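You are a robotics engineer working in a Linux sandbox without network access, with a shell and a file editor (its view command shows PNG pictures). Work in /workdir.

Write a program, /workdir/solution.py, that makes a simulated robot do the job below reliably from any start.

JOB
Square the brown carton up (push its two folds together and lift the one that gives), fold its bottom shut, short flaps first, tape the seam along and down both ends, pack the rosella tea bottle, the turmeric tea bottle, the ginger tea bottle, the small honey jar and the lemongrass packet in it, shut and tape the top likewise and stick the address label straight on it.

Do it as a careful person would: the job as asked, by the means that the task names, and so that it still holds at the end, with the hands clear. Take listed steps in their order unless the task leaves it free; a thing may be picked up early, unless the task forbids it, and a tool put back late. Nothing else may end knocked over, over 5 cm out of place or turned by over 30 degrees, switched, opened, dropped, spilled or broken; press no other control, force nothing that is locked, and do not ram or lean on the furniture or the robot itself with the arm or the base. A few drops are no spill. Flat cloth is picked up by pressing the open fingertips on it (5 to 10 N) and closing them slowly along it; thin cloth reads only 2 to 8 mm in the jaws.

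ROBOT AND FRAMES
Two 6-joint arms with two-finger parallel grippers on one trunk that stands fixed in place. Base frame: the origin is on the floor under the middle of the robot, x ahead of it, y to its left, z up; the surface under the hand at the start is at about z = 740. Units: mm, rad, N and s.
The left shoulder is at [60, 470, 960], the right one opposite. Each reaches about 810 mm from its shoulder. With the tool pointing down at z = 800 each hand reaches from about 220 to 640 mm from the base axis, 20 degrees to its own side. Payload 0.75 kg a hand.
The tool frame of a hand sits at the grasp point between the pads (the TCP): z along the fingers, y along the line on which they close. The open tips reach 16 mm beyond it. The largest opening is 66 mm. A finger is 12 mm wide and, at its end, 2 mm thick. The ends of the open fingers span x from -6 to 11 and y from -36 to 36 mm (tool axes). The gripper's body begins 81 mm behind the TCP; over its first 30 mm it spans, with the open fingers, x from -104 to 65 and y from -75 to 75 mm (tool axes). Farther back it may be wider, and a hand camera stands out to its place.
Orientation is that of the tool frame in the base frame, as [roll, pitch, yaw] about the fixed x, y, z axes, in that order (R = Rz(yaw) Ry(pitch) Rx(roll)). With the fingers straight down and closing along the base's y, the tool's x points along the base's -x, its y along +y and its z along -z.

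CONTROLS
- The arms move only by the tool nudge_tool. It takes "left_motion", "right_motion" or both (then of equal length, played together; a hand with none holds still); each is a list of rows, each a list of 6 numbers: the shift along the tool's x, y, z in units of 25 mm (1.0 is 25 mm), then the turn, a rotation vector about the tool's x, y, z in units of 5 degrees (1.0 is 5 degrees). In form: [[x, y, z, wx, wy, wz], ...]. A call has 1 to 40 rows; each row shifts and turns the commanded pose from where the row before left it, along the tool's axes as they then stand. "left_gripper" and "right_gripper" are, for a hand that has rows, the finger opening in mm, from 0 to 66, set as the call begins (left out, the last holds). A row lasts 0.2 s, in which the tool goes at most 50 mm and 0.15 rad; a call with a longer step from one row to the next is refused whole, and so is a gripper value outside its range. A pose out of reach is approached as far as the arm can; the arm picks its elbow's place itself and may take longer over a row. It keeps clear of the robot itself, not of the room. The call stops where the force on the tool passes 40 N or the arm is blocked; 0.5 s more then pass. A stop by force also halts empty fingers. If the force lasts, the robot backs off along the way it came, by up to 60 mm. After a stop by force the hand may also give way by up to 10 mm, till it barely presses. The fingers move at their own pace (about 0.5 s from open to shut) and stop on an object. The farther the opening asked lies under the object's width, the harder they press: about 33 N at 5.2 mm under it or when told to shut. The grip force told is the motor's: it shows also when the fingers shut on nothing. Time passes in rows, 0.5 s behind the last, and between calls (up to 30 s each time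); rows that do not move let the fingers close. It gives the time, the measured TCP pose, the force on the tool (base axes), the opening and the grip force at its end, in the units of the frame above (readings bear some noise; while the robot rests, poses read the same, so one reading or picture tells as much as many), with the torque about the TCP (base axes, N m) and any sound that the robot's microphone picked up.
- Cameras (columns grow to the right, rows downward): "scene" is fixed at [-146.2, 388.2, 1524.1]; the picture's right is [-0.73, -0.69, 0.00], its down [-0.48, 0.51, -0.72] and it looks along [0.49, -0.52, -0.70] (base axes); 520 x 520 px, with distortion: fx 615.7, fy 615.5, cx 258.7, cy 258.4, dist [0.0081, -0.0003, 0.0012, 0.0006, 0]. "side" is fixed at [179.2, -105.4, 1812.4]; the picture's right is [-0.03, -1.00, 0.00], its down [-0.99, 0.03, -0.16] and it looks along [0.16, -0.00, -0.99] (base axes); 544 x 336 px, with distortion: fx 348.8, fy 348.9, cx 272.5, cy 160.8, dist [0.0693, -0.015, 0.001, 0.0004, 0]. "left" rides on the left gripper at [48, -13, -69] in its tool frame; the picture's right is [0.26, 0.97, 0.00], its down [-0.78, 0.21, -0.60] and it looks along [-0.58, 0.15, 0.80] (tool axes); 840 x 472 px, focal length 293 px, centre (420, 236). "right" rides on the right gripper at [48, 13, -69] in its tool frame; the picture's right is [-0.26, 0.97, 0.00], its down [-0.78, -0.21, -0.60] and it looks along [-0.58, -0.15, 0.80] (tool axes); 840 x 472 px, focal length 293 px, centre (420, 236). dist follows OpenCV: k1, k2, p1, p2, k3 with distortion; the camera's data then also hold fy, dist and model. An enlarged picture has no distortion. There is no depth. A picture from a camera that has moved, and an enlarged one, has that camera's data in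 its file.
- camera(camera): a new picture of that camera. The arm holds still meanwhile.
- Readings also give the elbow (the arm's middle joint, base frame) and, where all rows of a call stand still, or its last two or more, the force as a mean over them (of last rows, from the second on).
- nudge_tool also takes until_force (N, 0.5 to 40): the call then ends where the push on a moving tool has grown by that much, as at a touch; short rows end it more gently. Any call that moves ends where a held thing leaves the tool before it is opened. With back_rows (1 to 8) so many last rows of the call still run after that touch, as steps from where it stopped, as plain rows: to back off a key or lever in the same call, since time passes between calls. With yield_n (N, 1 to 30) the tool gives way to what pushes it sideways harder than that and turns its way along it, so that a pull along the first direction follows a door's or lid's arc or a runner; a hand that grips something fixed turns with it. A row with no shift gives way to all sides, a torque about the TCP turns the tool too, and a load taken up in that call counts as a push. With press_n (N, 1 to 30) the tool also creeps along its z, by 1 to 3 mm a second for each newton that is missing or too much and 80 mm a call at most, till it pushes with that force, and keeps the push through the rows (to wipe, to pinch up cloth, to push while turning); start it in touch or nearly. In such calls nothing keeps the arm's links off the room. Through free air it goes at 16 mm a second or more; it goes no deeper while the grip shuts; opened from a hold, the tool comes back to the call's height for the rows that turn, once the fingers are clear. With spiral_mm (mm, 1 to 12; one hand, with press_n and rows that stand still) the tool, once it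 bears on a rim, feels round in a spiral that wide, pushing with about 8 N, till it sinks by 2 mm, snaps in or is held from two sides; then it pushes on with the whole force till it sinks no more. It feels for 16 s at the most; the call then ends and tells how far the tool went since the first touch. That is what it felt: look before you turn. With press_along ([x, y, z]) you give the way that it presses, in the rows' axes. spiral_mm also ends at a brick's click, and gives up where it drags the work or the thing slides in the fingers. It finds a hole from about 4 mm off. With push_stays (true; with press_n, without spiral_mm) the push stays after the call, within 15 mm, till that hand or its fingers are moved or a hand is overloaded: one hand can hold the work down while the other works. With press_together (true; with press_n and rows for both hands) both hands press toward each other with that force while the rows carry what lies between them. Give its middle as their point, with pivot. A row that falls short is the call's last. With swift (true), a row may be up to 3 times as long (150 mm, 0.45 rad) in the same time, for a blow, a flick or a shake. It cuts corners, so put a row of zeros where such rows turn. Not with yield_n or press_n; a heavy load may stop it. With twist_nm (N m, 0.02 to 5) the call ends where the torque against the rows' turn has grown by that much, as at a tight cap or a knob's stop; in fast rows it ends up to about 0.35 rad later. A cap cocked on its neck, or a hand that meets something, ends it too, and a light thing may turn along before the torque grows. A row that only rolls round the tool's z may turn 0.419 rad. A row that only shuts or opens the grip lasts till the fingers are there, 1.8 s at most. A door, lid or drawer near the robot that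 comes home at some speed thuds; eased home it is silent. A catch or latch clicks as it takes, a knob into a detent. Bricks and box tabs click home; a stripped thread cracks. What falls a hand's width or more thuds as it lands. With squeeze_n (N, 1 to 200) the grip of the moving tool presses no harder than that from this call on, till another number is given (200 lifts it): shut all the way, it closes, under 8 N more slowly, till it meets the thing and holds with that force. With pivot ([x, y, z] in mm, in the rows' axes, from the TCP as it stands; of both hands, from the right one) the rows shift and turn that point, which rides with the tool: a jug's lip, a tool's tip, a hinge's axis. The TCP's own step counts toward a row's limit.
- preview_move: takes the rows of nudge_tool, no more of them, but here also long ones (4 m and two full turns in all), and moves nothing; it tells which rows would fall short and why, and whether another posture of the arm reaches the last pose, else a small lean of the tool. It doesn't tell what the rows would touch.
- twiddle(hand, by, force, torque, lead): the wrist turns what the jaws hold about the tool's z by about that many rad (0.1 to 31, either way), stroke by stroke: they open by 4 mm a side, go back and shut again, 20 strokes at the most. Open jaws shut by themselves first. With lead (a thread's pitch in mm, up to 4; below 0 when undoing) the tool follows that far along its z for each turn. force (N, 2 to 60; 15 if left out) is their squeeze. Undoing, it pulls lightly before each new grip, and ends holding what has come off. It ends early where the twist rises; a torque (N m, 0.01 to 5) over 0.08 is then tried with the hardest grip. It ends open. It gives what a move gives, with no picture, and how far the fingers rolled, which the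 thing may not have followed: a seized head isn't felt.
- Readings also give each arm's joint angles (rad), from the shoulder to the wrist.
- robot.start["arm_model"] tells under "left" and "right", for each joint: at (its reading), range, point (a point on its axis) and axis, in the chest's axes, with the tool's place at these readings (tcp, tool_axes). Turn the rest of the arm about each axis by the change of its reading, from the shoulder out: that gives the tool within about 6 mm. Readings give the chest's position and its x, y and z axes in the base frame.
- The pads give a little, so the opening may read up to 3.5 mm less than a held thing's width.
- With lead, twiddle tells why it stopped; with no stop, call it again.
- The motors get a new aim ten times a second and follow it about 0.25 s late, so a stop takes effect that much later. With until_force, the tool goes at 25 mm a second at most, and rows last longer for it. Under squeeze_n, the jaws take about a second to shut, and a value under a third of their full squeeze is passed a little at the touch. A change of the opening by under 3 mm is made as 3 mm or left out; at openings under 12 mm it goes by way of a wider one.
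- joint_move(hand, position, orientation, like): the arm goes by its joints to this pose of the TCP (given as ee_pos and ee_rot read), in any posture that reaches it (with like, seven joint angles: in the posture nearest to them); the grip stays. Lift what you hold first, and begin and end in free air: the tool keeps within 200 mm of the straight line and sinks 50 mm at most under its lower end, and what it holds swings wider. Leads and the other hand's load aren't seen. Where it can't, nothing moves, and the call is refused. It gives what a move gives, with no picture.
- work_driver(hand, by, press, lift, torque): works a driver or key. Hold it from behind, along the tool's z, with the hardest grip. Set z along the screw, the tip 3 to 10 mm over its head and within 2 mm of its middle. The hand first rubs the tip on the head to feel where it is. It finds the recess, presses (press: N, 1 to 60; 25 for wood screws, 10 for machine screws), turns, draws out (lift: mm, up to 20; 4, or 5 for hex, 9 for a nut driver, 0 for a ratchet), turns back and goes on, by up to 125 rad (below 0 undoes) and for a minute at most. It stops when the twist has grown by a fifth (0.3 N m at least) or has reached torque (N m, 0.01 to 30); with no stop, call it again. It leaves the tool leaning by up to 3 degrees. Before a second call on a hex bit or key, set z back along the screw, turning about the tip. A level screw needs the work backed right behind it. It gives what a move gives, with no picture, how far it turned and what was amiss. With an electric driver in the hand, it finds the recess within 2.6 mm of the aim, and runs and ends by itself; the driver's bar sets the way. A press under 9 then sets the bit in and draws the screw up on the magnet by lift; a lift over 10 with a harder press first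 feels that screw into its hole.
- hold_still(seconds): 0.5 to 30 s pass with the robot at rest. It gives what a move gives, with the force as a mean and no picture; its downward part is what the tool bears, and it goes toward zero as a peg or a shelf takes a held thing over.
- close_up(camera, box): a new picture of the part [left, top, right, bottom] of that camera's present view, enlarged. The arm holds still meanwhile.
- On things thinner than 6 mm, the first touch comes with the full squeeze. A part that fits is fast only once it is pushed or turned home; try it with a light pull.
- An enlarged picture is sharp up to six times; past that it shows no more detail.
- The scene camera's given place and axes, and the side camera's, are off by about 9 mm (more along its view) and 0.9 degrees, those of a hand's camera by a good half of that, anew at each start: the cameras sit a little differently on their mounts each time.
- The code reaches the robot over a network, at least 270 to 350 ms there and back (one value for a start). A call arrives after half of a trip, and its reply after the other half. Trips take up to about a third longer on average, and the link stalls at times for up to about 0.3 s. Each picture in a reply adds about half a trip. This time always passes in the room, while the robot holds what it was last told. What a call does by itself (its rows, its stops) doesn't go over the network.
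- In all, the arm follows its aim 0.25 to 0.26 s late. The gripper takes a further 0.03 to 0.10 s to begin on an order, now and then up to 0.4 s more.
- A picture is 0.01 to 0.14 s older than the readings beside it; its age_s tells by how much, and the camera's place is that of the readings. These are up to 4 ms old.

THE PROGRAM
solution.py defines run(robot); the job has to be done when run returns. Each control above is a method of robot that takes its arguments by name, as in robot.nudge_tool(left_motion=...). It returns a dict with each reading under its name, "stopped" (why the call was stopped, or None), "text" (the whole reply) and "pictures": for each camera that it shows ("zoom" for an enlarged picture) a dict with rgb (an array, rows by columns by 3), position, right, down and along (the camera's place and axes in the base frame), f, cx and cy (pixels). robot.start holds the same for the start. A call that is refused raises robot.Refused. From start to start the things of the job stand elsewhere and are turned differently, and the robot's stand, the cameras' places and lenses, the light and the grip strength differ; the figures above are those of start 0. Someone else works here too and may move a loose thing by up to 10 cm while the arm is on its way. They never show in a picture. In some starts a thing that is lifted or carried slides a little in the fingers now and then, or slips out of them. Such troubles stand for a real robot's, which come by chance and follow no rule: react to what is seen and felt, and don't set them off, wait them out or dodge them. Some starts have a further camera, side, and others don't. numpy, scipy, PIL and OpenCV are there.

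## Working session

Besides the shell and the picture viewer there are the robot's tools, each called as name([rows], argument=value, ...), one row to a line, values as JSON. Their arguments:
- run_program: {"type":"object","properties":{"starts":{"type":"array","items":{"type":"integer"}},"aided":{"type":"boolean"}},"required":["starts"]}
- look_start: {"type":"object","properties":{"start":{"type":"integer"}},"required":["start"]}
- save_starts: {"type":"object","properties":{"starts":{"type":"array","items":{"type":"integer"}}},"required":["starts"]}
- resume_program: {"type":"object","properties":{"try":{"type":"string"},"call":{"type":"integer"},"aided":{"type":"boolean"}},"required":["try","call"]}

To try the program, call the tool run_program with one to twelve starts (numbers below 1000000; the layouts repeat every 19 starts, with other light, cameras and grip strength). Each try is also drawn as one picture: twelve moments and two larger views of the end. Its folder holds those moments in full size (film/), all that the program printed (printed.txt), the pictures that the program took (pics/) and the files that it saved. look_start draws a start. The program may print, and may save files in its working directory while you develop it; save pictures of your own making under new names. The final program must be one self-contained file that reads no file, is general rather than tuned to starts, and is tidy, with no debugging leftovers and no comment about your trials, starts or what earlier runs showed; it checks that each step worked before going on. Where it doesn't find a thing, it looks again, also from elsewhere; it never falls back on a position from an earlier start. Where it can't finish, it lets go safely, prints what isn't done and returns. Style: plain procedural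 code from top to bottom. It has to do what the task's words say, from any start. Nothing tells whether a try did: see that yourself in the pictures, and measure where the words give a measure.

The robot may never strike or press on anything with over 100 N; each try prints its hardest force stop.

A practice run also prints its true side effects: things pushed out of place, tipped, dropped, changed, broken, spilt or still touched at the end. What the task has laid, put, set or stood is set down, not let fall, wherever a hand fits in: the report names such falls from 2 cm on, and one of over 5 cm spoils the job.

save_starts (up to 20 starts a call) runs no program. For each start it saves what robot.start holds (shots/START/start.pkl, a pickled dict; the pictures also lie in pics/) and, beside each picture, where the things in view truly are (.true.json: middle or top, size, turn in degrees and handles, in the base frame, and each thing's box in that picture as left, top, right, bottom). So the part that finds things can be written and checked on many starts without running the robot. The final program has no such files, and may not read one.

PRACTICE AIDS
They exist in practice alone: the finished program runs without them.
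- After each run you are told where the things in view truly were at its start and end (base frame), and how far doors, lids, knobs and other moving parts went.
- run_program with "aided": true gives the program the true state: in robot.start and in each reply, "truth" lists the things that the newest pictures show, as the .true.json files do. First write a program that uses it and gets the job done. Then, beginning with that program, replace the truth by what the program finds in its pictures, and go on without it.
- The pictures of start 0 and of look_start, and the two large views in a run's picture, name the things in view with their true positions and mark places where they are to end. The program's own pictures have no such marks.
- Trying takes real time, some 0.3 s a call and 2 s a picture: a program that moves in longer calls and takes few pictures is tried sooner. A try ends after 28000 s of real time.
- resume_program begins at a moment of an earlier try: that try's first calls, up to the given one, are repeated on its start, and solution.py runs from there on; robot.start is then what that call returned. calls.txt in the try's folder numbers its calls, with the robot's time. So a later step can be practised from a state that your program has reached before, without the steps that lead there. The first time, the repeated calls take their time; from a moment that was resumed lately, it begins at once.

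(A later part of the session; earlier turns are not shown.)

```bash
cd /workdir/dev; cat lib.py
```

```text
import math
import numpy as np
import cv2
from scipy.spatial.transform import Rotation as Rot

TABLE = 740.0
X, Y, Z = np.eye(3)
rad = math.radians
deg = math.degrees
G = {"cmd": {}, "aim": {}, "way": {}, "push": {}, "load": {"left": None, "right": None}, "now": None, "robot": None,
     "point": {"left": np.zeros(3), "right": np.zeros(3)},
     "wood": {}, "room": {}, "fixed": {}, "goods": {}, "packed": {},
     "base": np.zeros(3), "zero": {"left": np.zeros(6), "right": np.zeros(6)},
     "mount": {camera: np.zeros(6) for camera in ("left", "right", "scene", "side")}}
SHOULDER = {"left": np.array([60.0, 470.0, 960.0]), "right": np.array([60.0, -470.0, 960.0])}


class Trouble(Exception):
    pass


def unit(v):
    v = np.asarray(v, float)
    return v / np.linalg.norm(v)


def rotv(axis, angle):
    return Rot.from_rotvec(unit(axis) * angle).as_matrix()


def pose(p, R=None):
    T = np.eye(4)
    T[:3, 3] = p
    if R is not None:
        T[:3, :3] = R
    return T


def at(T, p):
    return np.asarray(p, float) @ T[:3, :3].T + T[:3, 3]


def raised(T, height):
    return shifted(T, Z * height)


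def inv(T):
    return pose(-T[:3, :3].T @ T[:3, 3], T[:3, :3].T)


def shifted(T, d):
    return pose(T[:3, 3] + np.asarray(d, float), T[:3, :3])


def axes(z, x):
    """Tool axes with the fingers along z and the camera's side toward x."""
    z = unit(z)
    x = unit(np.asarray(x, float) - np.dot(x, z) * z)
    return np.column_stack([x, np.cross(z, x), z])


def down(heading, lean=0.0):
    """Fingers down, the back of the hand toward heading, the tips leaning that way."""
    h = np.array([math.cos(heading), math.sin(heading), 0.0])
    return axes(-Z * math.cos(lean) + h * math.sin(lean), -h * math.cos(lean) - Z * math.sin(lean))


def blend(A, B, t):
    w = Rot.from_matrix(A[:3, :3].T @ B[:3, :3]).as_rotvec()
    return pose(A[:3, 3] + t * (B[:3, 3] - A[:3, 3]), A[:3, :3] @ Rot.from_rotvec(w * t).as_matrix())


def turn_between(A, B):
    return Rot.from_matrix(A[:3, :3].T @ B[:3, :3]).magnitude()


def Rx(a):
    c, s = math.cos(a), math.sin(a)
    return np.array([[1, 0, 0], [0, c, -s], [0, s, c]])


def Ry(a):
    c, s = math.cos(a), math.sin(a)
    return np.array([[c, 0, s], [0, 1, 0], [-s, 0, c]])


def Rz(a):
    c, s = math.cos(a), math.sin(a)
    return np.array([[c, -s, 0], [s, c, 0], [0, 0, 1]])


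UPPER, FORE, HAND, BEND = 305.9, 300.0, 199.7, 0.1974
LIMITS = np.array([[-3.054, 3.054], [-1.815, 1.221], [0.2, 3.106], [-3.054, 3.054], [-1.832, 2.199], [-3.054, 3.054]])
STIFFNESS = np.array([67.0, 200.0, 240.0, 80.0, 140.0, 10.0])
TOOL = np.array([[0, 0, 1], [0, 1, 0], [-1, 0, 0]], float)


def fk(hand, q):
    """Tool pose, elbow and wrist for the six joint angles."""
    s = -1 if hand == "left" else 1
    R = Rz(s * q[0])
    elbow = SHOULDER[hand] + G["base"] + R @ Ry(q[1] + BEND) @ Z * UPPER
    R = R @ Ry(q[1] + q[2] - math.pi / 2)
    wrist = elbow + R @ X * FORE
    R = R @ Rx(s * q[3]) @ Ry(q[4]) @ Rx(s * q[5])
    return pose(wrist + R @ X * HAND, R @ TOOL), elbow, wrist


def ik(hand, T, flip=False):
    """Joint angles (elbow up) for a tool pose, or None where the wrist cannot get there."""
    s = -1 if hand == "left" else 1
    w = T[:3, 3] - T[:3, 2] * HAND - SHOULDER[hand] - G["base"]
    d = np.linalg.norm(w)
    if not 60 < d < UPPER + FORE:
        return None
    heading = math.atan2(w[1], w[0])
    up = math.atan2(math.hypot(w[0], w[1]), w[2]) - math.acos((UPPER ** 2 + d * d - FORE ** 2) / (2 * UPPER * d))
    q1 = up - BEND
    q2 = math.pi - math.acos((UPPER ** 2 + FORE ** 2 - d * d) / (2 * UPPER * FORE)) + BEND
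    M = (Rz(heading) @ Ry(q1 + q2 - math.pi / 2)).T @ T[:3, :3] @ TOOL.T
    k = -1 if flip else 1
    q4 = k * math.acos(np.clip(M[0, 0], -1, 1))
    q3 = math.atan2(k * M[1, 0], -k * M[2, 0])
    q5 = math.atan2(k * M[0, 1], k * M[0, 2])
    return np.array([s * heading, q1, q2, s * q3, q4, s * q5])


def within(q, margin):
    return (q > LIMITS[:, 0] + margin).all() and (q < LIMITS[:, 1] - margin).all()


def follow(hand, poses, q, margin=0.02):
    """The joints along a path from q on, or None if it leaves their range or makes the wrist jump."""
    out = []
    for T in poses:
        options = [a for a in (ik(hand, T), ik(hand, T, True)) if a is not None]
        if not options:
            return None
        new = min(options, key=lambda a: np.abs(a - q).sum())
        if np.abs(new - q).max() > 1.2 or not within(new - G["zero"][hand], margin):
            G["why"] = (len(out), q.round(2).tolist(), new.round(2).tolist())
            return None
        q = new
        out.append(q)
    return np.array(out)


def read_joints(hand):
    return np.delete(np.array(G["now"][hand + "_joint angles"]), 2)


def read_tool(hand):
    now = G["now"]
    return pose(now[hand + "_ee_pos"] + G["base"], Rot.from_euler("xyz", now[hand + "_ee_rot"]).as_matrix())


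def joints(hand):
    return read_joints(hand) + G["zero"][hand]


def tool(hand):
    """Where the tool truly is: its reading, corrected by the joints' zeros."""
    return fk(hand, joints(hand))[0] @ inv(fk(hand, read_joints(hand))[0]) @ read_tool(hand)


def force(hand):
    return np.array(G["now"][hand + "_contact_force"])


def gap(hand):
    return G["now"][hand + "_finger_gap"]


def call(name, **args):
    try:
        reply = getattr(G["robot"], name)(**args)
    except G["robot"].Refused as why:
        raise Trouble(f"a call was refused ({why})")
    if "left_ee_pos" in reply:
        G["now"] = reply
    G["last"] = reply
    return reply


def jacobian(hand, q, point=(0, 0, 0)):
    """How a point that rides with the tool shifts (mm) and turns for each joint's turn."""
    T = fk(hand, q)[0]
    moved = [fk(hand, q + 1e-5 * e)[0] for e in np.eye(6)]
    return np.array([np.r_[at(M, point) - at(T, point), Rot.from_matrix(M[:3, :3] @ T[:3, :3].T).as_rotvec()] for M in moved]).T / 1e-5


def lag(hand, q, way):
    """How far the joints rest off their command, by sag and friction, after turning that way (-1 to 1)."""
    T, elbow, wrist = fk(hand, q)
    turn = q[0] * (-1 if hand == "left" else 1)
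    e, w, t = ((p - SHOULDER[hand]) @ [math.cos(turn), math.sin(turn), 0] for p in (elbow, wrist, T[:3, 3]))
    upper, fore = (0.5 * e + w + 0.3 * t) / 1.8, (w + 0.4 * t) / 1.4 - e
    sag = np.array([0, 52e-6 * upper, 24e-6 * fore, 0, 0, 0])
    friction = np.array([0.0025, 38e-6 * abs(upper), 24e-6 * abs(fore), 0.002, 0.0035, 0.001])
    return sag - friction * way


def give(hand, q, push):
    """The joints' lead that makes the tool push with that force (N), its load's weight borne."""
    torque = jacobian(hand, q, G["point"][hand])[:3].T @ push if np.any(push) else np.zeros(6)
    if G["load"][hand]:
        weight, point = G["load"][hand]
        torque += jacobian(hand, q, point)[2] * weight
    return torque / 1000 / STIFFNESS


def count(a, b, step, turn):
    return max(1, math.ceil(np.linalg.norm(b[:3, 3] - a[:3, 3]) / step), math.ceil(turn_between(a, b) / turn))


def rows(start, poses):
    out = []
    for T in poses:
        D = inv(start) @ T
        out.append([float(v) for v in np.r_[D[:3, 3] / 25, Rot.from_matrix(D[:3, :3]).as_rotvec() / rad(5)]])
        start = T
    return out


def per_hand(value, hand, default=None):
    return value.get(hand, default) if isinstance(value, dict) else default if value is None else value


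def move(left=None, right=None, step=25.0, turn=0.11, grip=None, push=None, rest=0, **options):
    """Straight moves through the given poses; two hands' lists are played side by side.

    The commands lead the poses by the joints' sag and friction and by what the push at the end takes."""
    goals = {h: g if isinstance(g, list) else [g] for h, g in (("left", left), ("right", right)) if g is not None}
    poses = {h: [G["aim"][h]] for h in goals}
    for i in range(max(len(g) for g in goals.values())):
        ends = {h: (poses[h][-1], g[min(i, len(g) - 1)]) for h, g in goals.items()}
        n = max(count(a, b, step, turn) for a, b in ends.values())
        for h, (a, b) in ends.items():
            poses[h] += [blend(a, b, (k + 1) / n) for k in range(n)]
    plan = {}
    for h in goals:
        qs = follow(h, poses[h] + [poses[h][-1]] * rest, joints(h))
        if qs is None:
            raise Trouble(f"the {h} hand cannot reach {np.round(poses[h][-1][:3, 3])}")
        way, before, after = G["way"][h], G["push"][h], np.array(per_hand(push, h, np.zeros(3)), float)
        plan[h] = []
        for k in range(1, len(qs)):
            way = np.clip(way + (qs[k] - qs[k - 1]) / 0.001, -1, 1)
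            now = before + (after - before) * min(1, k / min(3, len(qs) - 1))
            q = qs[k] - lag(h, qs[k], way) + give(h, qs[k], now) - G["zero"][h]
            plan[h].append((fk(h, q)[0], fk(h, qs[k])[0], way, now))
    for i in range(0, len(plan[h]), 40):
        args = dict(options)
        for h in plan:
            args[h + "_motion"] = rows(G["cmd"][h], [p[0] for p in plan[h][i:i + 40]])
            if per_hand(grip, h) is not None:
                args[h + "_gripper"] = float(per_hand(grip, h))
        reply = call("nudge_tool", **args)
        stopped = reply["stopped"] or next((k for k in reply if "out of reach" in k), None)
        if stopped:
            forget()
            raise Trouble(f"a move was stopped ({stopped})")
        for h in plan:
            G["cmd"][h], G["aim"][h], G["way"][h], G["push"][h] = plan[h][i:i + 40][-1]


def forget():
    """After a stop the commands are those under which the hands rest where they are."""
    for h in SHOULDER:
        q, still = joints(h), np.zeros(6)
        G["cmd"][h] = fk(h, q - lag(h, q, still) + give(h, q, np.zeros(3)) - G["zero"][h])[0]
        G["aim"][h], G["way"][h], G["push"][h] = tool(h), still, np.zeros(3)


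def mv(hand, goal, **options):
    move(**{hand: goal}, **options)


def rel(hand, shift, **options):
    mv(hand, shifted(G["aim"][hand], shift), **options)


def between(hand, A, B, n=10):
    """Poses from A to B with the joints turning evenly."""
    a, b = ik(hand, A), ik(hand, B)
    return [A, B] if a is None or b is None else [fk(hand, q)[0] for q in np.linspace(a, b, n + 1)]


def settle(hand, T, mask=(1, 1, 1), tolerance=1.0):
    """Go to a pose and correct the aim by the readings; returns the aim's offset."""
    offset = np.zeros(3)
    for _ in range(3):
        mv(hand, shifted(T, offset), step=6)
        miss = (T[:3, 3] - tool(hand)[:3, 3]) * mask
        if np.abs(miss).max() < tolerance:
            break
        offset += miss
    return offset


def swing(hand, goal):
    """Turn the joints to these angles; this also ties the arm's command to a known pose."""
    way = np.clip((goal - joints(hand)) / 0.005, -1, 1)
    q = goal - lag(hand, goal, way) + give(hand, goal, np.zeros(3)) - G["zero"][hand]
    T, C = fk(hand, goal)[0], fk(hand, q)[0]
    reply = call("joint_move", hand=hand, position=[float(v) for v in C[:3, 3] - G["base"]],
                 orientation=[float(v) for v in Rot.from_matrix(C[:3, :3]).as_euler("xyz")],
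                 like=[float(v) for v in np.insert(q, 2, 0)])
    if reply["stopped"]:
        forget()
        raise Trouble(f"a move was stopped ({reply['stopped']})")
    G["cmd"][hand], G["aim"][hand], G["way"][hand], G["push"][hand] = C, T, way, np.zeros(3)


def begin(robot):
    G["robot"] = robot
    G["now"] = G["last"] = robot.start
    if "left_ee_pos" not in robot.start:
        call("hold_still", seconds=0.5)
    forget()
```

```bash
cd /workdir/dev; cat find.py; cat s5.py
```

```text
GOODS = {
    "jar": {"colour": "gold", "half": (0, 0), "radius": 25, "height": 64, "width": 48,
            "top": drum((0, 0), 23, (53, 63)), "body": [drum((0, 0), 25, (1, 46))]},
    "packet": {"colour": "green", "half": (40, 22.5), "radius": 0, "height": 60, "width": 45,
               "top": block((-40, 40), (-22.5, 22.5), (0, 60)), "body": []},
    "bottle": {"colour": "white", "half": (0, 0), "radius": 20, "height": 111, "width": 30,
               "top": drum((0, 0), 15.2, (95, 110.5)), "body": [drum((0, 0), 19.5, (1, 78))]},
}
SLOTS = [block(xs, (-41.2, -36.8), (11.5,)) for xs in ((67, 139), (-139, -67))]
GUN = [drum((36, 8.5), 54, (-23, 24.5)), drum((36, 8.5), 36, (26, 26.5)), drum((141.5, -50.5), 12, (-26, 26)), block((-153, -24), (-28, -6), (-14, 14))]
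LABEL = block((-57, 57), (-38, 38), (0,))
PLATFORM = np.array([[50, -800, 833], [170, -800, 833], [50, 500, 833], [170, 500, 833]])
WHOLE = ((150, 800), (-780, 480))


def heading_of(T):
    return math.atan2(T[1, 0], T[0, 0])


def wrapped(angle, period=2 * math.pi):
    return (angle + period / 2) % period - period / 2


def find_table(views):
    """The table's near and left edges and the foot of the board behind it."""
    points = grid(*WHOLE, TABLE, 5)
    wood = cv2.medianBlur((chart(views, "wood", points) > 0.4).astype(np.uint8), 7) > 0
    xs, ys = points[:, 0, 0], points[0, :, 1]
    near = np.median(xs[wood[:, (ys > -450) & (ys < 300)].argmax(0)])
    left = np.median(ys[::-1][wood[(xs > near) & (xs < 650), ::-1].argmax(1)])
    behind = ~wood[xs > 520][:, (ys > -330) & (ys < -110)]
    behind[-1] = True
    far = np.percentile(xs[xs > 520][behind.argmax(0)], 30)
    G["table"] = {"near": near, "left": left, "far": far}
    furnish(near, far)


def on_table(points, margin=0):
    x, y, edge = points[..., 0], points[..., 1], G["table"]
    return (x > edge["near"] + margin) & (y < edge["left"] - margin) & ((x < edge["far"] - margin) | (y > 120))


def find_flat(views):
    """The flat carton's frame: under the middle of its lowest wall, x away from the robot, y toward the left fold."""
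    points = grid(*WHOLE, TABLE + 10, 2.5)
    shade = chart(views, "shade", points)
    shade[~on_table(points, 5)] = np.median(shade)
    shapes, found = [((0, -75), (140, 185), 0), ((103, -40), (36, 2), 1), ((-103, -40), (36, 2), 1)], []
    for _, rough in places(np.minimum(shade, 0.45), points, shapes[:1], np.radians(np.arange(-70, 71, 2)), 3):
        near = np.linalg.norm(points - rough[:3, 3], axis=-1) < 30
        _, F = places(shade, points, shapes, heading_of(rough) + np.radians(np.arange(-5, 5.1)), allowed=near)[0]
        found.append(refined(views, F, SLOTS, (15, 8, 4), panels=lambda x: [PLATFORM]))
    F, edges = max(found, key=lambda f: f[1])
    note("flat", [round(f[1], 2) for f in found], show_frame(F))  #D
    if edges < 0.57:
        return None
    G["room"]["flat"] = [solid(F, (-141, 141), (-260, 110), (0, 12))]
    return F


def find_gun(views):
    """The lying gun's frame: at its middle, x from the handle to the nose."""
    points = grid(WHOLE[0], (-800, -150), TABLE + 50, 2.5)
    shapes = [((36, 8.5), (0, 0), 36), ((-88, -17), (64, 11), 0)]
    score, K = places(chart(views, "blue", points), points, shapes, np.radians(np.arange(0, 360, 2)))[0]
    K, edges = refined(views, shifted(K, [0, 0, 29]), GUN, (5, 5, 4), dark=True)
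    note("gun", round(score, 2), round(edges, 2), show_frame(K))  #D
    if score < 0.45:
        return None
    G["room"]["gun"] = [solid(K, (36, 36), (8.5, 8.5), (-29, 0), 40), solid(K, (-6, 78), (-34, 51), (-29, 29)), solid(K, (-18, 90), (-8, 25), (-29, 29)),
                        solid(K, (20, 52), (-46, 63), (-29, 29)), solid(K, (60, 154), (-63, -15), (-29, 29)), solid(K, (-153, 0), (-29, -5), (-29, 16))]
    return K


def find_label(views):
    """The frame of the label on its feeder: at its middle, x from its free end into the feeder."""
    points = grid(WHOLE[0], (-250, 480), TABLE + 75, 2.5)
    white = chart(views, "white", points) * on_table(points)
    score, L = places(white, points, [((0, 0), (57, 38), 0)], np.radians(np.arange(-80, 81, 2)))[0]
    L, edges = refined(views, shifted(L, [0, 0, 75]), [LABEL], (5, 5, 3), dark=True)
    note("label", round(score, 2), round(edges, 2), show_frame(L))  #D
    if score < 0.5:
        return None
    G["room"]["feeder"] = [solid(L, (-33, 85), (-60, 60), (-75, 0))]
    G["room"]["label"] = [solid(L, (-53, 0), (-35, 35), (-2, 0))]
    return L


def spots_of(views, kind, xs, ys, number, floor=TABLE):
    """The likeliest places (score, frame) of a kind of goods, by the colour of its top."""
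    good = GOODS[kind]
    points = grid(xs, ys, floor + good["height"] - 5, 2)
    values = chart(views, good["colour"], points)
    if kind == "packet":
        return places(values, points, [((0, 0), good["half"], 0)], np.radians(np.arange(0, 180, 5)), number)
    return places(values, points, [((0, 0), (0, 0), good["top"][0, 0])], number=number)


def attitudes(kind):
    """The frames over its place on the table in which a good can rest: upright, tipped over once, and twice."""
    good = GOODS[kind]
    (a, b), h = np.add(good["half"], good["radius"]), good["height"] / 2
    return [np.eye(4), pose([-h, 0, a], Ry(math.pi / 2)), pose([0, h, b], Rx(math.pi / 2))][:2 + (kind == "packet")]


def attitude_of(T):
    return int(np.abs(T[2, [2, 0, 1]]).argmax())


def middle_of(kind, T):
    return at(T, [0, 0, GOODS[kind]["height"] / 2])


def carton_panels():
    return panels_of(**G["carton"]) if "carton" in G else []


def pinned(views, kind, T, span=4, whole=False):
    """A good's frame refined by its outline, or that of its top alone, and how well that agrees with the views."""
    good, M = GOODS[kind], pose(middle_of(kind, T))
    parts = [at(inv(M) @ T, part) for part in [good["top"]] + good["body"] * (whole or attitude_of(T) > 0)]
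    spans = (span + 5, span + 5, span + 3) if kind == "packet" or attitude_of(T) else (span, span)
    N, edges = refined(views, M, parts, spans, panels=lambda x: carton_panels() * whole)
    return N @ inv(M) @ T, edges


def good_solid(name, T):
    good = GOODS[name.split()[0]]
    (a, b), r = good["half"], good["radius"]
    return solid(T, (-a, a), (-b, b), (0.65 * r * attitude_of(T), good["height"] - 0.65 * r), r)


def stand_good(name, T):
    G["goods"][name], G["room"][name] = T, [good_solid(name, T)]


def in_the_open(points):
    """Which points lie over the table, and neither in the carton nor at the gun or the feeder."""
    free = on_table(points, -10)
    for frame, half, radius in [s for name in ("gun", "feeder", "inside") for s in G["room"].get(name, [])]:
        free = free & ((np.abs(at(frame, points)) - half)[..., :2].max(-1) > radius + 8)
    return free


def guesses(views, kind, number, fallen):
    """Frames in which a kind of goods may rest on the table, by its colour and by its footprint."""
    good, xs, ys = GOODS[kind], (G["table"]["near"] - 20, 720), (-400, G["table"]["left"] + 20)
    found = [T for _, T in spots_of(views, kind, xs, ys, 8) if in_the_open(T[:3, 3])][:number]
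    for k, A in list(enumerate(attitudes(kind)))[kind == "bottle":1 + 2 * fallen]:
        size, rolls = at(A, np.vstack([good["top"], *good["body"]])).max(0), k > 0 and kind != "packet"
        points = grid(xs, ys, TABLE + (size[2] / 2 if rolls else size[2] - 7), 2.5)
        r, yaws = (size[0], [0]) if kind == "jar" and k == 0 else (4, np.radians(np.arange(0, 180, 6)))
        for _, T in places(filled(views, points, carton_panels()), points, [((0, 0), size[:2] - r, r)], yaws, number, in_the_open(points)):
            found += [nudged(T, [0, 0, turn]) @ A for turn in (0, 180)[:1 + rolls]]
    return found


def judged(views, kind, T):
    """How well a good in about this frame agrees with the views in all, and by its outline; and its frame."""
    good = GOODS[kind]
    T, edges = pinned(views, kind, T, whole=True)
    cores = [at(T, part.mean(0) + share * (part - part.mean(0))) for part in [good["top"], *good["body"]] for share in (0.7, 0.4)]
    colour, full = chart(views, good["colour"], cores[0][None]).mean(), filled(views, np.vstack(cores)[None], carton_panels()).mean()
    return edges + (colour + full) / 4, edges, T


def find_goods(views):
    """The frames of the goods that are still to be packed, if all of them are seen; to see a fallen one takes many views."""
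    missing, many, found = list(G["goods"]), len(views) > 5, []
    for kind in GOODS:
        number = sum(name.startswith(kind) for name in missing)
        if number:
            found += [(*judged(views, kind, T), kind) for T in guesses(views, kind, number + 1, many)]
    for score, edges, T, kind in sorted(found, key=lambda f: -f[0]):
        name = next((name for name in missing if name.startswith(kind)), None)
        others = [s for other in G["goods"] if other not in missing for s in G["room"][other]]
        if name and score > 0.87 and edges > 0.56 - 0.06 * many and distance(carried(T, good_balls(name)), others) > -10:
            missing.remove(name)
            stand_good(name, T if attitude_of(T) else pinned(views, kind, T, 2)[0])
            note("  ", name, attitude_of(T), round(score, 2), round(edges, 2)) if edges < 0.6 or attitude_of(T) else 0  #D
    note("   missing", missing, len(views)) if missing else 0  #D
    return None if missing else G["goods"]


def panels_of(B, shear, flaps, depth):
    """The four walls and four upper flaps (+x, -x, +y, -y; degrees inward) of the carton whose rim has the frame B."""
    walls, leaves = [], []
    for ends, angle, drop in zip((((1, -1), (1, 1)), ((-1, 1), (-1, -1)), ((1, 1), (-1, 1)), ((-1, -1), (1, -1))), np.radians(flaps), (0, 0, 3.5, 3.5)):
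        a, b = (np.array([78.5 * sx * math.cos(rad(shear)), 113.5 * sy + 78.5 * sx * math.sin(rad(shear)), -drop]) for sx, sy in ends)
        walls.append(at(B, [a, b, a - Z * (depth - drop), b - Z * (depth - drop)]))
        along = unit(b - a)
        inward = np.cross(Z, along)
        lift = (inward * (1 - math.cos(angle)) + Z * math.sin(angle)) * 1.75
        a, b, leaf = a + 4 * along + lift, b - 4 * along + lift, 75 * (Z * math.cos(angle) + inward * math.sin(angle))
        leaves.append(at(B, [a, b, a + leaf, b + leaf]))
    return walls + leaves


def place_carton(**state):
    carton = G.setdefault("carton", {})
    carton.update(state)
    G["room"]["carton"] = []
    for a, b, c, _ in panels_of(**carton):
        frame = pose(a, axes(np.cross(b - a, c - a), b - a))
        G["room"]["carton"].append(solid(frame, (0, np.linalg.norm(b - a)), (0, np.linalg.norm(c - a)), (0, 0), 2))
    G["room"]["inside"] = [solid(carton["B"], (-78, 78), (-113, 113), (-carton["depth"], -60))]


def fit_carton(views, span, flap_span):
    """Refine the carton's place, shear and flaps; returns how well its edges agree with the views."""
    B, shear, flaps, depth = (G["carton"][key] for key in ("B", "shear", "flaps", "depth"))
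    flaps = np.array(flaps, float)

    def body(x):
        return panels_of(nudged(B, x), shear + x[3], flaps, depth)

    x, score = fit(views, lambda x: body(x)[:8 if flap_span == 0 else 4], (span, span, span / 2.5, 4), body)
    B, shear = nudged(B, x), shear + x[3]
    for i in range(4 if flap_span else 0):
        def leaves(x):
            return panels_of(B, shear, flaps + np.eye(4)[i] * x[0], depth)

        turn, edges = fit(views, lambda x: [leaves(x)[4 + i]], (flap_span,), leaves)
        flaps[i] += turn[0] if edges > 0.35 else 0
    x, score = fit(views, body, (4, 4, 2, 2), body)
    place_carton(B=nudged(B, x), shear=shear + x[3], flaps=flaps)
    return score


# Where a good goes in the rim's frame (x, y, floor), and the hand's headings, lean and tilt there (degrees).
BERTHS = {
    "jar": (31, -47, -130.5, (-30, -45), 27, 0),
    "packet": (26, 49, -128, (0,), 20, 12),
    "bottle 1": (49, 0, -134, (0, -15, 15), 18, 0),
    "bottle 2": (0, 0, -134, (-30, -45, -15), 6, 0),
    "bottle 3": (-49, 0, -134, (180, 165, 195), 18, 0),
}


def roll_pose(C, turn, back=0):
    """The right hand's open fingertips astride the axis about which the carton is turned over."""
    angle = -rad(turn + 40)
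    return C @ tip_at([-78.5 - back, 0, 0], Rx(angle) @ Ry(rad(12) * math.cos(angle)) @ axes(X, Z), (2, 0, 15))


def clamp(stations, back=0, squeeze=8, **options):
    """Take both hands, with the carton between them, through stations (frame on its axis, turn)."""
    push = stations[-1][0][:3, 0] * squeeze
    move([pivot_pose(C, back) for C, _ in stations], [roll_pose(C, turn, back) for C, turn in stations], push={"left": -push, "right": push}, **options)
    width = (at(tool("left"), (2, 0, 15)) - at(tool("right"), (2, 0, 15))) @ stations[-1][0][:3, 0]
    st(f"clamp {stations[-1][1]} width {width:.0f}"); spy()  #D
    if squeeze and not 145 < width < 172:
        raise Trouble("the carton is not between the hands")


def roll_over():
    """Lift the carton between both hands, roll it half round and set it on its bottom at the work place."""
    C, high, low = raised(G["carton"]["B"], -92), raised(G["work"], 185), raised(G["work"], 96)
    go("right", raised(roll_pose(C, 0, 18), 80), 66, True)
    go("left", raised(pivot_pose(C, 40), 100), 0)
    clamp([(C, 0)], 14, 0, step=15)
    clamp([(C, 0)], 1, 0, step=6)
    clamp([(C, 0)], rest=4)
    clamp([(raised(C, 30), 0), (high, 0)], step=12)
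    for turn in (0, 60, 120):
        clamp([(high, turn + more) for more in range(10, 61, 10)], turn=0.08)
    clamp([(raised(low, 18), 180)], step=15)
    clamp([(low, 180)], step=5)
    clamp([(low, 180)], 0, 0, rest=3)
    clamp([(low, 180)], 20, 0, step=8)
    clamp([(raised(low, 180), 180)], 35, 0)


def turn_over():
    for _ in range(3):
        try:
            roll_over()
            place_carton(B=raised(G["work"], STILTS))
        except Trouble as why:
            note("TROUBLE", why)  #D
            withdraw(*SIDES)
        rest("left")
        before = dict(G["carton"])
        if tape_shares(views_from_above((1, -1), 85))[0] < 0.4:
            place_carton(B=raised(before["B"], UPRIGHT - STILTS), shear=-before["shear"], flaps=[0, 0, 0, 0], depth=UPRIGHT)
            return look_at_carton(20, 20)
        look_at_carton(25)
    raise Trouble("the carton does not turn over")


def berth_for(name):
    """The frame in the carton, near its berth, in which a good and the hand that sets it down have the most room."""
    x, y, floor, headings, lean, tilt = BERTHS[name]
    B, good, best = G["carton"]["B"], kind_of(name), (-2000, None)
    solids, D = obstacles(name, "table", "inside"), pose([0, 0, good["height"] - 6], down(0, rad(lean)))
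    body = np.array([(0, 0, z, good["radius"]) for z in (25, 45, 65)]) if name.startswith("bottle") else None
    later = [solid(B @ pose(BERTHS[n][:3]), (0, 0), (0, 0), (0, 90), 20) for n in G["goods"] if n != name]
    for heading in headings:
        for dx, dy, _ in grid((-6, 7), (-12, 13), 0, 2).reshape(-1, 3) if body is not None else [(0, 0, 0)]:
            S = B @ pose([x + dx, y + dy, floor], Rx(rad(tilt)) @ Rz(rad(heading)))
            room = 9 if body is None else distance(carried(S, body), solids + later) - 0.3 * abs(dx) - 0.1 * abs(dy)
            if room > best[0]:
                hand = room_for("right", [raised(S @ D, h) for h in (0, 30, 60, 90)], good["width"] + 10, solids)
                best = max(best, (min(room, hand), S), key=lambda b: b[0])
    note("berth", name, round(best[0], 1), at(inv(B), best[1][:3, 3]))  #D
    return best[1], D


def packing_plan(name, T, S, D):
    """The right hand's grip on a good that stands in frame T and its free way up and over the berth S; None if there is none."""
    solids, width, lean = obstacles(name, "table"), kind_of(name)["width"], BERTHS[name][4]
    top, load = G["carton"]["B"][2, 3] + 88, carried(inv(D), good_balls(name))
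    over = raised(S @ D, top - S[2, 3])
    for P in grips("right", name, 6, (lean,), T)[:6]:
        for more in (0, 8, 16, 24):
            up = raised(P @ pose([0, 0, 0], Ry(rad(-more))), top - TABLE)
            path = between("right", raised(P, 60), up, 4) + between("right", up, over, 14)[1:]
            if room_for("right", path, width, solids, load) > 6:
                return P, path
    return None


def hand_over_spots(name, S, D):
    """Free spots from which the right hand can pack a good, even if that comes to stand a little off."""
    middle, present = at(G["carton"]["B"], [190, 110, 0]), G["goods"][name][:3, 3]
    spots = free_spots(name, (215, 480), (-10, 140), lambda p: 0.5 * np.linalg.norm((p - middle)[:2]) + 30 * (np.linalg.norm(p - present) < 16), [])
    if name == "packet":
        spots = [pose(T[:3, 3], Rz(bearing("right", T[:3, 3]) + rad(turn))) for T in spots[::5] for turn in (0, 20, -20)]
    sure, tight = [], []
    for T in spots if name == "packet" else spots[::5]:
        if len(sure) < 40 and packing_plan(name, T, S, D):
            found = sure if all(packing_plan(name, shifted(T, d), S, D) for d in ([6, 9, 0], [-6, -6, 0])) else tight
            found += [pose(T[:3, 3], Rz(rad(turn)) @ T[:3, :3]) for turn in ((0, 180) if name == "packet" else (0, -45, 45, -90, 90))]
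    return sure, tight


def rename(a, b):
    """Swap the names of two bottles."""
    A, B = G["goods"][a], G["goods"][b]
    stand_good(a, B)
    stand_good(b, A)


def pack_good(name):
    """One step toward packing a good: it is put in, brought to the right hand, or what hinders that is stood aside."""
    S, D = berth_for(name)
    alike = [n for n in G["goods"] if n.split()[0] == name.split()[0]]
    rename(name, min(alike, key=lambda n: G["goods"][n][1, 3] - 1000 * bool(grips("left", n, 7) or grips("right", n, 6, (BERTHS[name][4],)))))
    plan = packing_plan(name, G["goods"][name], S, D)
    if plan:
        rest("left")
        P, path = plan
        G["goods"][name] = pose(G["goods"][name][:3, 3], P[:3, :3] @ D[:3, :3].T)
        note("pack", name, show_frame(G["goods"][name]))  #D
        inward = -0.3 * BERTHS[name][0] * G["carton"]["B"][:3, 0]
        carry("right", name, P, path, S, 66 if name == "packet" else kind_of(name)["width"] + 9, inward)
        stand_good(name, pose(S[:3, 3], Rz(heading_of(S))))
        G["packed"][name] = G["goods"].pop(name)
        if name in look_inside():
            print(f"The {name.split()[0]} was let go in the carton but is not seen standing there.")
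        return
    rest("right")
    (sure, tight), first = hand_over_spots(name, S, D), first_to_move(name)
    spots = next((spots for spots in (sure, tight) if first == name and transfer_plan(name, spots)), None)
    note("spots", len(sure), len(tight), spots is sure)  #D
    if first == name and not spots:
        first = min(G["goods"], key=lambda n: np.linalg.norm(G["goods"][n][:3, 3] - [300, 60, TABLE]) + 1000 * (n == name))
        first = first_to_move(first)
    elif first == name:
        return transfer(name, spots)
    transfer(first, free_spots(first, (200, 600), (190, 440), lambda p: -0.1 * np.linalg.norm(p - G["goods"][name][:3, 3]), []))


def look_inside():
    """Measure the carton and the goods in it; returns the names of those that are not seen where they were put."""
    before, unseen = G["carton"]["B"], []
    views, B = look_at_carton(10, out=60)[:2], G["carton"]["B"]
    for name, T in G["packed"].items():
        T, kind = B @ inv(before) @ T, name.split()[0]
        spots = spots_of(views, kind, *(T[:2, 3:] + [-70, 71]), 3, T[2, 3])
        score, seen = next(((s, S) for s, S in spots if np.linalg.norm((S - T)[:2, 3]) < 25), (0, T))
        seen = pose([*seen[:2, 3], T[2, 3]], seen[:3, :3])
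        stand_good(name, pinned(views, kind, seen)[0] if score > 0.33 else T)
        G["packed"][name] = G["goods"].pop(name)
        note("inside", name, round(score, 2), at(inv(B), G["packed"][name][:3, 3])[:2]); audit_packed(name, G["packed"][name])  #D
        unseen += [name] * int(score < 0.17)
    return unseen


def pack():
    """Spread the long flaps and pack the goods, the low ones first."""
    centre_carton()
    for peak in (76, 84):
        if max(G["carton"]["flaps"][:2]) > -22:
            spread_flaps(peak)
            rest("left")
            look_at_carton(12, 25)
    for _ in range(25):
        if not G["goods"]:
            return
        look_for_goods()
        try:
            pack_good(min(G["goods"], key=list(BERTHS).index))
        except Trouble as why:
            note("TROUBLE", why)  #D
            withdraw(*[hand for hand in SIDES if tool(hand)[2, 3] < 960])
            look_inside()
    raise Trouble("the goods cannot all be packed")
```

```bash
cd /workdir/dev; cat s2.py
```

```text
CORNER = (-6, 0, 16)
# Opening of the tube and tilt of its lowest wall, lean of the left and the right hand (degrees), squeeze (N), share of the way made.
SQUEEZE = ((30, 4, 18, 22, 14, 0.13), (45, 6, 28, 20, 11, 0.33), (60, 6, 40, 20, 8, 0.57), (75, 6, 46, 20, 6, 0.8), (84, 4, 50, 20, 5, 1))
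OVERBEND = 137
WALLS, STILTS, UPRIGHT = 131, 207, 138


def folds(opening, tilt):
    """The left and the right fold in the flat carton's frame."""
    a, c = rad(tilt), rad(opening - tilt)
    return np.array([0, 220 * math.cos(a) - 110, 220 * math.sin(a)]), np.array([0, -150 * math.cos(c) - 110, 150 * math.sin(c)])


def fold_hands(F, points, leans, turn):
    """Both hands, fingers shut, with their leading corners at two points of the carton's frame."""
    return [F @ tip_at(p, down(heading, rad(lean)), CORNER) for p, lean, heading in zip(points, leans, (rad(turn - 90), rad(90)))]


def lying_frame(F, shear):
    """The rim's frame of the opened tube that lies in the flat carton's frame F."""
    return F @ pose([-WALLS / 2, 78.5 * math.sin(rad(shear)), 78.5 * math.cos(rad(shear))], Ry(-math.pi / 2))


def tube_balls(B, shear):
    panels = panels_of(B, shear, (0, 0, 0, 0), STILTS)
    return np.array([[*(a + (b - a) * u + (c - a) * v), 3] for a, b, c, _ in panels for u in np.linspace(0, 1, 9) for v in np.linspace(0, 1, 5)])


def flat_balls(F):
    points = grid((-140, 141), (-260, 111), 8, 20).reshape(-1, 3) + [0, 5, 0]
    return np.c_[at(F, points), np.full(len(points), 6)]


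def fixtures():
    return obstacles("table", "flat", "carton", "inside", *GOODS)


def overbent_room(F, opening):
    return distance(tube_balls(lying_frame(F, opening - 90), opening - 90), fixtures())


def opened_poses(F0, F1, turn):
    """Both hands' poses from the flat carton in F0 to the opened tube in F1."""
    first = fold_hands(F0, ([0, 115, 2], [0, -270, 2]), (12, 22), turn)
    later = [fold_hands(blend(F0, F1, share), folds(opening, tilt), leans, turn) for opening, tilt, *leans, _, share in SQUEEZE]
    return list(zip([raised(T, 60) for T in first], first, *later))


def pinch_pose(B, tilt=0, back=0):
    """The left hand on the free edge of the upper long flap."""
    R = Ry(rad(tilt)) @ axes([0, -math.sin(rad(40)), -math.cos(rad(40))], Y)
    return B @ pose([76.8, 45, 65], R) @ pose([0, 0, -back])


def tipped(B, degrees):
    """The lying tube's frame when it is tipped over its far lower edge."""
    edge = B @ pose([-78.5, 0, -STILTS])
    return edge @ pose([0, 0, 0], Ry(rad(degrees))) @ inv(edge) @ B


def standing_path(B):
    """The tube's frames from tipped up to standing at the work place, with the most room that the left arm's reach allows."""
    middle, best = pose([0, 0, -WALLS / 2]), (-1000, None)
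    first, last, yaw = tipped(B, 25) @ middle, raised(G["work"], STILTS) @ middle, math.atan2(-B[0, 1], B[1, 1])
    for late in (1, 2, 4, 0.5):
        path = []
        for s in np.linspace(0, 1, 13)[1:]:
            tip = rad(25 + 65 * min(1, s * 1.2))
            C = pose(blend(first, last, s)[:3, 3], Rz(yaw + (heading_of(G["work"]) - yaw) * s ** late) @ Ry(tip - math.pi / 2))
            C[2, 3] = TABLE + 141.5 * math.sin(tip) + 78.5 * math.cos(tip) + 18
            wrist = at(pinch_pose(C @ inv(middle)), [0, 0, -HAND]) - SHOULDER["left"]
            C[:2, 3] -= unit(wrist[:2]) * max(0, np.linalg.norm(wrist[:2]) - math.sqrt(594 ** 2 - wrist[2] ** 2))
            path.append(C @ inv(middle))
        room = min(distance(np.vstack([tube_balls(C, 0) for C in path]), fixtures()), room_for("left", [pinch_pose(C) for C in path], 4, fixtures()))
        best = max(best, (min(room, 25), path), key=lambda b: b[0])
    return best


def squaring_plan():
    """Where the flat carton is best opened, where the tube is to end, and how the left hand is turned for it."""
    solids, nearest, ends, starts = fixtures(), max(322, G["table"]["near"] + 95), [], []
    for x in nearest + np.array([0, 15, 30]):
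        for y in range(-290, -209, 10):
            for turn in (0, 15, 30):
                F = pose([x, y, TABLE])
                left, right = opened_poses(F, F, turn)
                room = min(room_for("left", left[-1:], 0, solids), room_for("right", right[-1:], 0, solids),
                           overbent_room(F, OVERBEND + 3),
                           room_for("left", [pinch_pose(lying_frame(shifted(F, [0, -10, 0]), -4), 25, back) for back in (0, 50)], 36, solids) + 10)
                ends.append((min(room, 20) - turn / 15 - abs(y + 240) / 20 - (x - nearest) / 30, F, turn))
    _, F1, turn = max(ends, key=lambda e: e[0])
    for x in nearest + np.arange(-5, 80, 10):
        for y in range(-250, -69, 10):
            F = pose([x, y, TABLE])
            room = min(flat_room(F, F1, turn), 2 + min(flat_room(shifted(F, d), F1, turn) for d in ([8, -8, 0], [0, 10, 0])))
            starts.append((min(room, 20) - abs(x - F1[0, 3]) / 20 - np.linalg.norm(F[:3, 3] - G["flat"][:3, 3]) / 40, F))
    note("plan", round(max(e[0] for e in ends), 1), round(max(s[0] for s in starts), 1), show_frame(max(starts, key=lambda s: s[0])[1]), show_frame(F1), turn)  #D
    return max(starts, key=lambda s: s[0])[1], F1, turn


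def flat_room(F0, F1, turn):
    solids, (left, right) = fixtures(), opened_poses(F0, F1, turn)
    return min(distance(flat_balls(F0), solids) + 4, room_for("left", left[:4], 0, solids), room_for("right", right[:4], 0, solids))


def drag_path(F, goal):
    """Frames through which the flat carton slides to the goal; it only turns while it slides."""
    solids, best = fixtures(), (-1000, None)
    need = 280 * abs(wrapped(heading_of(goal) - heading_of(F)))
    for dx in range(-90, 91, 30):
        for dy in range(-90, 91, 30):
            via = shifted(blend(F, goal, 0.5), [dx, dy, 0])
            path = [blend(a, b, t) for a, b in ((F, via), (via, goal)) for t in (0.25, 0.5, 0.75, 1)]
            spots = np.array([at(C, [0, -130, 0]) for C in [F] + path])
            length = np.linalg.norm(np.diff(spots, axis=0), axis=1).sum()
            room = min(distance(np.vstack([flat_balls(C) for C in path[1:]]), solids), spots[:, 0].min() - G["table"]["near"] - 70)
            best = max(best, (min(room, 15) - abs(length - need) / 25, path), key=lambda b: b[0])
    return best[1]


def busy_balls(plan):
    """Balls that cover the room which opening the carton, standing it up and working on it take."""
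    F0, F1, turn = plan
    F, B = G["flat"], raised(G["work"], UPRIGHT)
    drag = [] if fit_to_open(F, plan) else drag_path(F, F0)
    left = list(opened_poses(F0 if drag else F, F1, turn)[0]) + [pivot_pose(raised(G["work"], 92), back) for back in (0, 35)]
    balls = [flat_balls(C) for C in drag] + [arm_balls("left", ik("left", T), 0) for T in left]
    balls += [tube_balls(C, 0) for C in standing_path(lying_frame(F1, 0))[1]] + [tube_balls(lying_frame(shifted(F1, [0, 10, 0]), 53), 53)]
    return np.vstack(balls + [[(*at(B, [120, y, -70]), 45) for y in range(-100, 101, 40)]])


def fit_to_open(F, plan):
    _, F1, turn = plan
    return abs(heading_of(F)) < rad(7) and -32 < F[0, 3] - F1[0, 3] < 80 and flat_room(F, F1, turn) > min(8, flat_room(*plan) - 5)


def look_for_flat():
    rest()
    G["flat"] = sought(find_flat, "flat carton", views_of(at(G["flat"], [0, -75, 0]), 300))
    audit_carton("flat")  #D


def drag(goal):
    """Slide the flat carton toward the goal under the right hand's open fingertips, which also push against its friction."""
    F, path = G["flat"], drag_path(G["flat"], goal)
    D = tip_at([0, -130, 9], F[:3, :3].T @ down(bearing("right", at(F, [0, -130, 0]))))
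    go("right", raised(F @ D, 50), 66)
    mv("right", raised(F @ D, 13), step=12)
    mv("right", F @ D, step=3)
    D = raised(D, (tool("right") - F @ D)[2, 3])
    mv("right", F @ D, push=-10 * Z, rest=3)
    for leg in (path[:4], path[4:]):
        way = (leg[-1] @ D - G["aim"]["right"])[:3, 3]
        mv("right", [C @ D for C in leg], push=4.5 * way / max(10, np.linalg.norm(way)) - 10 * Z, step=6, turn=0.03)
        st("dragged", ["right"])  #D
    rel("right", [0, 0, 0], rest=2)
    rel("right", [0, 0, 60], step=10)
    G["flat"] = goal
    look_for_flat()


def touch(hand, T):
    """Lower bit by bit onto the table, which is expected near pose T; returns the pose in which the hand lies on it."""
    mv(hand, raised(T, 20), step=15)
    mv(hand, raised(T, 11), step=3)
    free = (tool(hand) - G["aim"][hand])[2, 3]
    for height in range(9, -6, -2):
        mv(hand, raised(T, height))
        if (tool(hand) - G["aim"][hand])[2, 3] > free + 2.4:
            break
    st(f"touch {height} {tool(hand)[2, 3] - T[2, 3]:.1f}", [hand])  #D
    return raised(T, tool(hand)[2, 3] - T[2, 3])


def open_tube(F1, turn):
    """Push the two folds together, lift the right one, and bend the tube past square so that it stays so."""
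    F, R = G["flat"], G["flat"][:3, :3]
    left, right = fold_hands(F, ([0, 115, 0], [0, -270, 0]), (12, 22), turn)
    go("left", raised(left, 60), 0)
    go("right", raised(right, 60), 0)
    left, right = raised(touch("left", left), -2), raised(touch("right", right), 3)
    right = shifted(right, settle("right", shifted(right, R @ [0, 5, 0]), tolerance=0.6) + R @ [0, 22, 0])
    mv("right", right, step=3)
    for push in (9, 18):
        move(left, right, push={"left": R @ [0, -0.85 * push, -7], "right": R @ [0, push, 0]}, rest=2)
    mv("right", shifted(right, R @ [0, 3, 35]), push=R @ [0, 18, 0], step=3)
    st("lifted"); cs()  #D
    offsets = np.array([at(inv(F) @ tool(hand), CORNER) for hand in SHOULDER]) - folds(16.4, 0)
    if abs(offsets[0, 1] - offsets[1, 1] - 4) > 14:
        raise Trouble("the fingertips did not catch the carton's folds")
    for opening, tilt, *leans, push, share in SQUEEZE:
        left, right = fold_hands(blend(F, F1, share), offsets + folds(opening, tilt), leans, turn)
        squeeze = unit(at(left, CORNER) - at(right, CORNER)) * push
        move(left, right, push={"left": -squeeze, "right": squeeze}, step=8, turn=0.04)
        st(opening); cs()  #D
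    peak = next((a for a in (OVERBEND + 6, OVERBEND + 3) if overbent_room(shifted(F1, [0, 10, 0]), a) > 3), OVERBEND)
    for opening, push in ((88, [0, 4, -12]), (100, [0, 3, -12]), (115, [0, 2, -11]), (peak, [0, 0, -9]),
                          (peak - 20, [0, 0, -4]), (peak - 34, [0, 0, -1]), (peak - 45, [0, 0, 0])):
        if opening == 100 and push[1]:
            rel("left", [0, 30, 40], step=10)
            rel("left", [0, 75, 110], step=15)
        mv("right", fold_hands(F1, offsets + folds(opening, 0), (50, 20), turn)[1], push=push, step=8, rest=3 * (opening == peak))
        st(opening, ["right"]); cs()  #D
    rel("right", [0, -25, 25], step=8)
    del G["room"]["flat"]
    place_carton(B=lying_frame(shifted(F1, offsets.mean(0) * [1, 1, 0]), 2), shear=2, flaps=(0, 0, 0, 0), depth=STILTS)


def views_from_above(ends, out):
    """Pictures of the carton that the right hand takes from over its ends, and those of the fixed cameras."""
    B, views = G["carton"]["B"], []
    top = max(np.vstack(panels_of(**G["carton"]))[:, 2].max() + 45, B[2, 3] + 110)
    for side in ends:
        heading = math.atan2(-side * B[1, 1], -side * B[0, 1])
        poses = [pose([*at(B, [0, (out - k * 4) * side, 0])[:2], top], down(heading, rad(6 - k * 2))) for k in range(12)]
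        go("right", next((T for T in poses if room_for("right", [T], 66, G["room"]["board"]) > 20), poses[-1]), 66)
        views.append(picture("right"))
    return views + views_of(at(B, [0, 0, -50]), 240, ())


def look_at_carton(span, flap_span=0, out=85):
    """Measure the opened carton anew, in ever wider searches if it is not where it should be; returns the views."""
    views, believed, best = views_from_above((1, -1), out), dict(G["carton"]), (0, None)
    keep("carton", views)  #D
    for search, turn in ((span, 0), (45, 0), (60, 22), (60, -22), (100, 0)):
        place_carton(**dict(believed, B=nudged(believed["B"], [0, 0, turn])))
        score = fit_carton(views, search, flap_span)
        if score > best[0] + 0.01:
            best = score, dict(G["carton"])
            audit_carton(f"carton {score:.2f}")  #D
        if score > 0.45:
            break
    place_carton(**best[1] if best[0] > 0.36 else believed)
    if best[0] <= 0.36:
        raise Trouble("the carton is not seen in the shape that it should have")
    return views


def square_up():
    plan = squaring_plan()
    for _ in range(10):
        make_room(busy_balls(plan))
        try:
            if not fit_to_open(G["flat"], plan):
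                drag(plan[0])
                continue
            open_tube(*plan[1:])
        except Trouble as why:
            note("TROUBLE", why)  #D
            withdraw(*SHOULDER)
            look_for_flat()
            continue
        rest("right", "left")
        look_at_carton(25)
        return
    raise Trouble("the carton does not open")


def lift_tube():
    """Pinch the upper bottom flap, turn the tube upright and set it on its top flaps at the work place."""
    B, goal = G["carton"]["B"], raised(G["work"], STILTS)
    room, path = standing_path(B)
    note("standing room", round(room, 1))  #D
    rest("right")
    go("left", pinch_pose(B, 25, 50), 36)
    mv("left", pinch_pose(B, 25), step=8)
    rel("left", [0, 0, 0], grip=0, rest=5, squeeze_n=12)
    st("pinch", ["left"]); cs()  #D
    mv("left", pinch_pose(tipped(B, 6), 19), step=3)
    mv("left", [pinch_pose(tipped(B, a), 25 - a) for a in (10, 15, 20, 25)], step=8, grip=0, squeeze_n=200)
    st("tipped", ["left"]); spy()  #D
    if not 0.8 < gap("left") < 7:
        raise Trouble("the flap is not in the jaws")
    G["load"]["left"] = (1.1, [0, 0, 110])
    mv("left", [pinch_pose(C) for C in path], step=12, turn=0.07)
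    st("carried", ["left"]); spy()  #D
    place_carton(B=goal, shear=G["carton"]["shear"] - 3)
    mv("left", pinch_pose(raised(goal, 10)), step=8)
    mv("left", pinch_pose(raised(goal, -1)), step=4)


def stand_up():
    for _ in range(4):
        try:
            lift_tube()
        except Trouble as why:
            note("TROUBLE", why)  #D
        G["load"]["left"] = None
        set_grip("left", 30, squeeze_n=200)
        mv("left", G["aim"]["left"] @ pose([0, 0, -55]), step=10)
        rest("left")
        look_at_carton(25, 15)
        if G["carton"]["B"][2, 2] > 0.9:
            return
    raise Trouble("the carton does not stand up")


def pivot_pose(C, back=0):
    """The left hand's shut fingertips on the axis about which the carton is turned over."""
    return C @ tip_at([78.5 + back, 0, 10], down(rad(205), rad(52)), (2, 0, 15))
```

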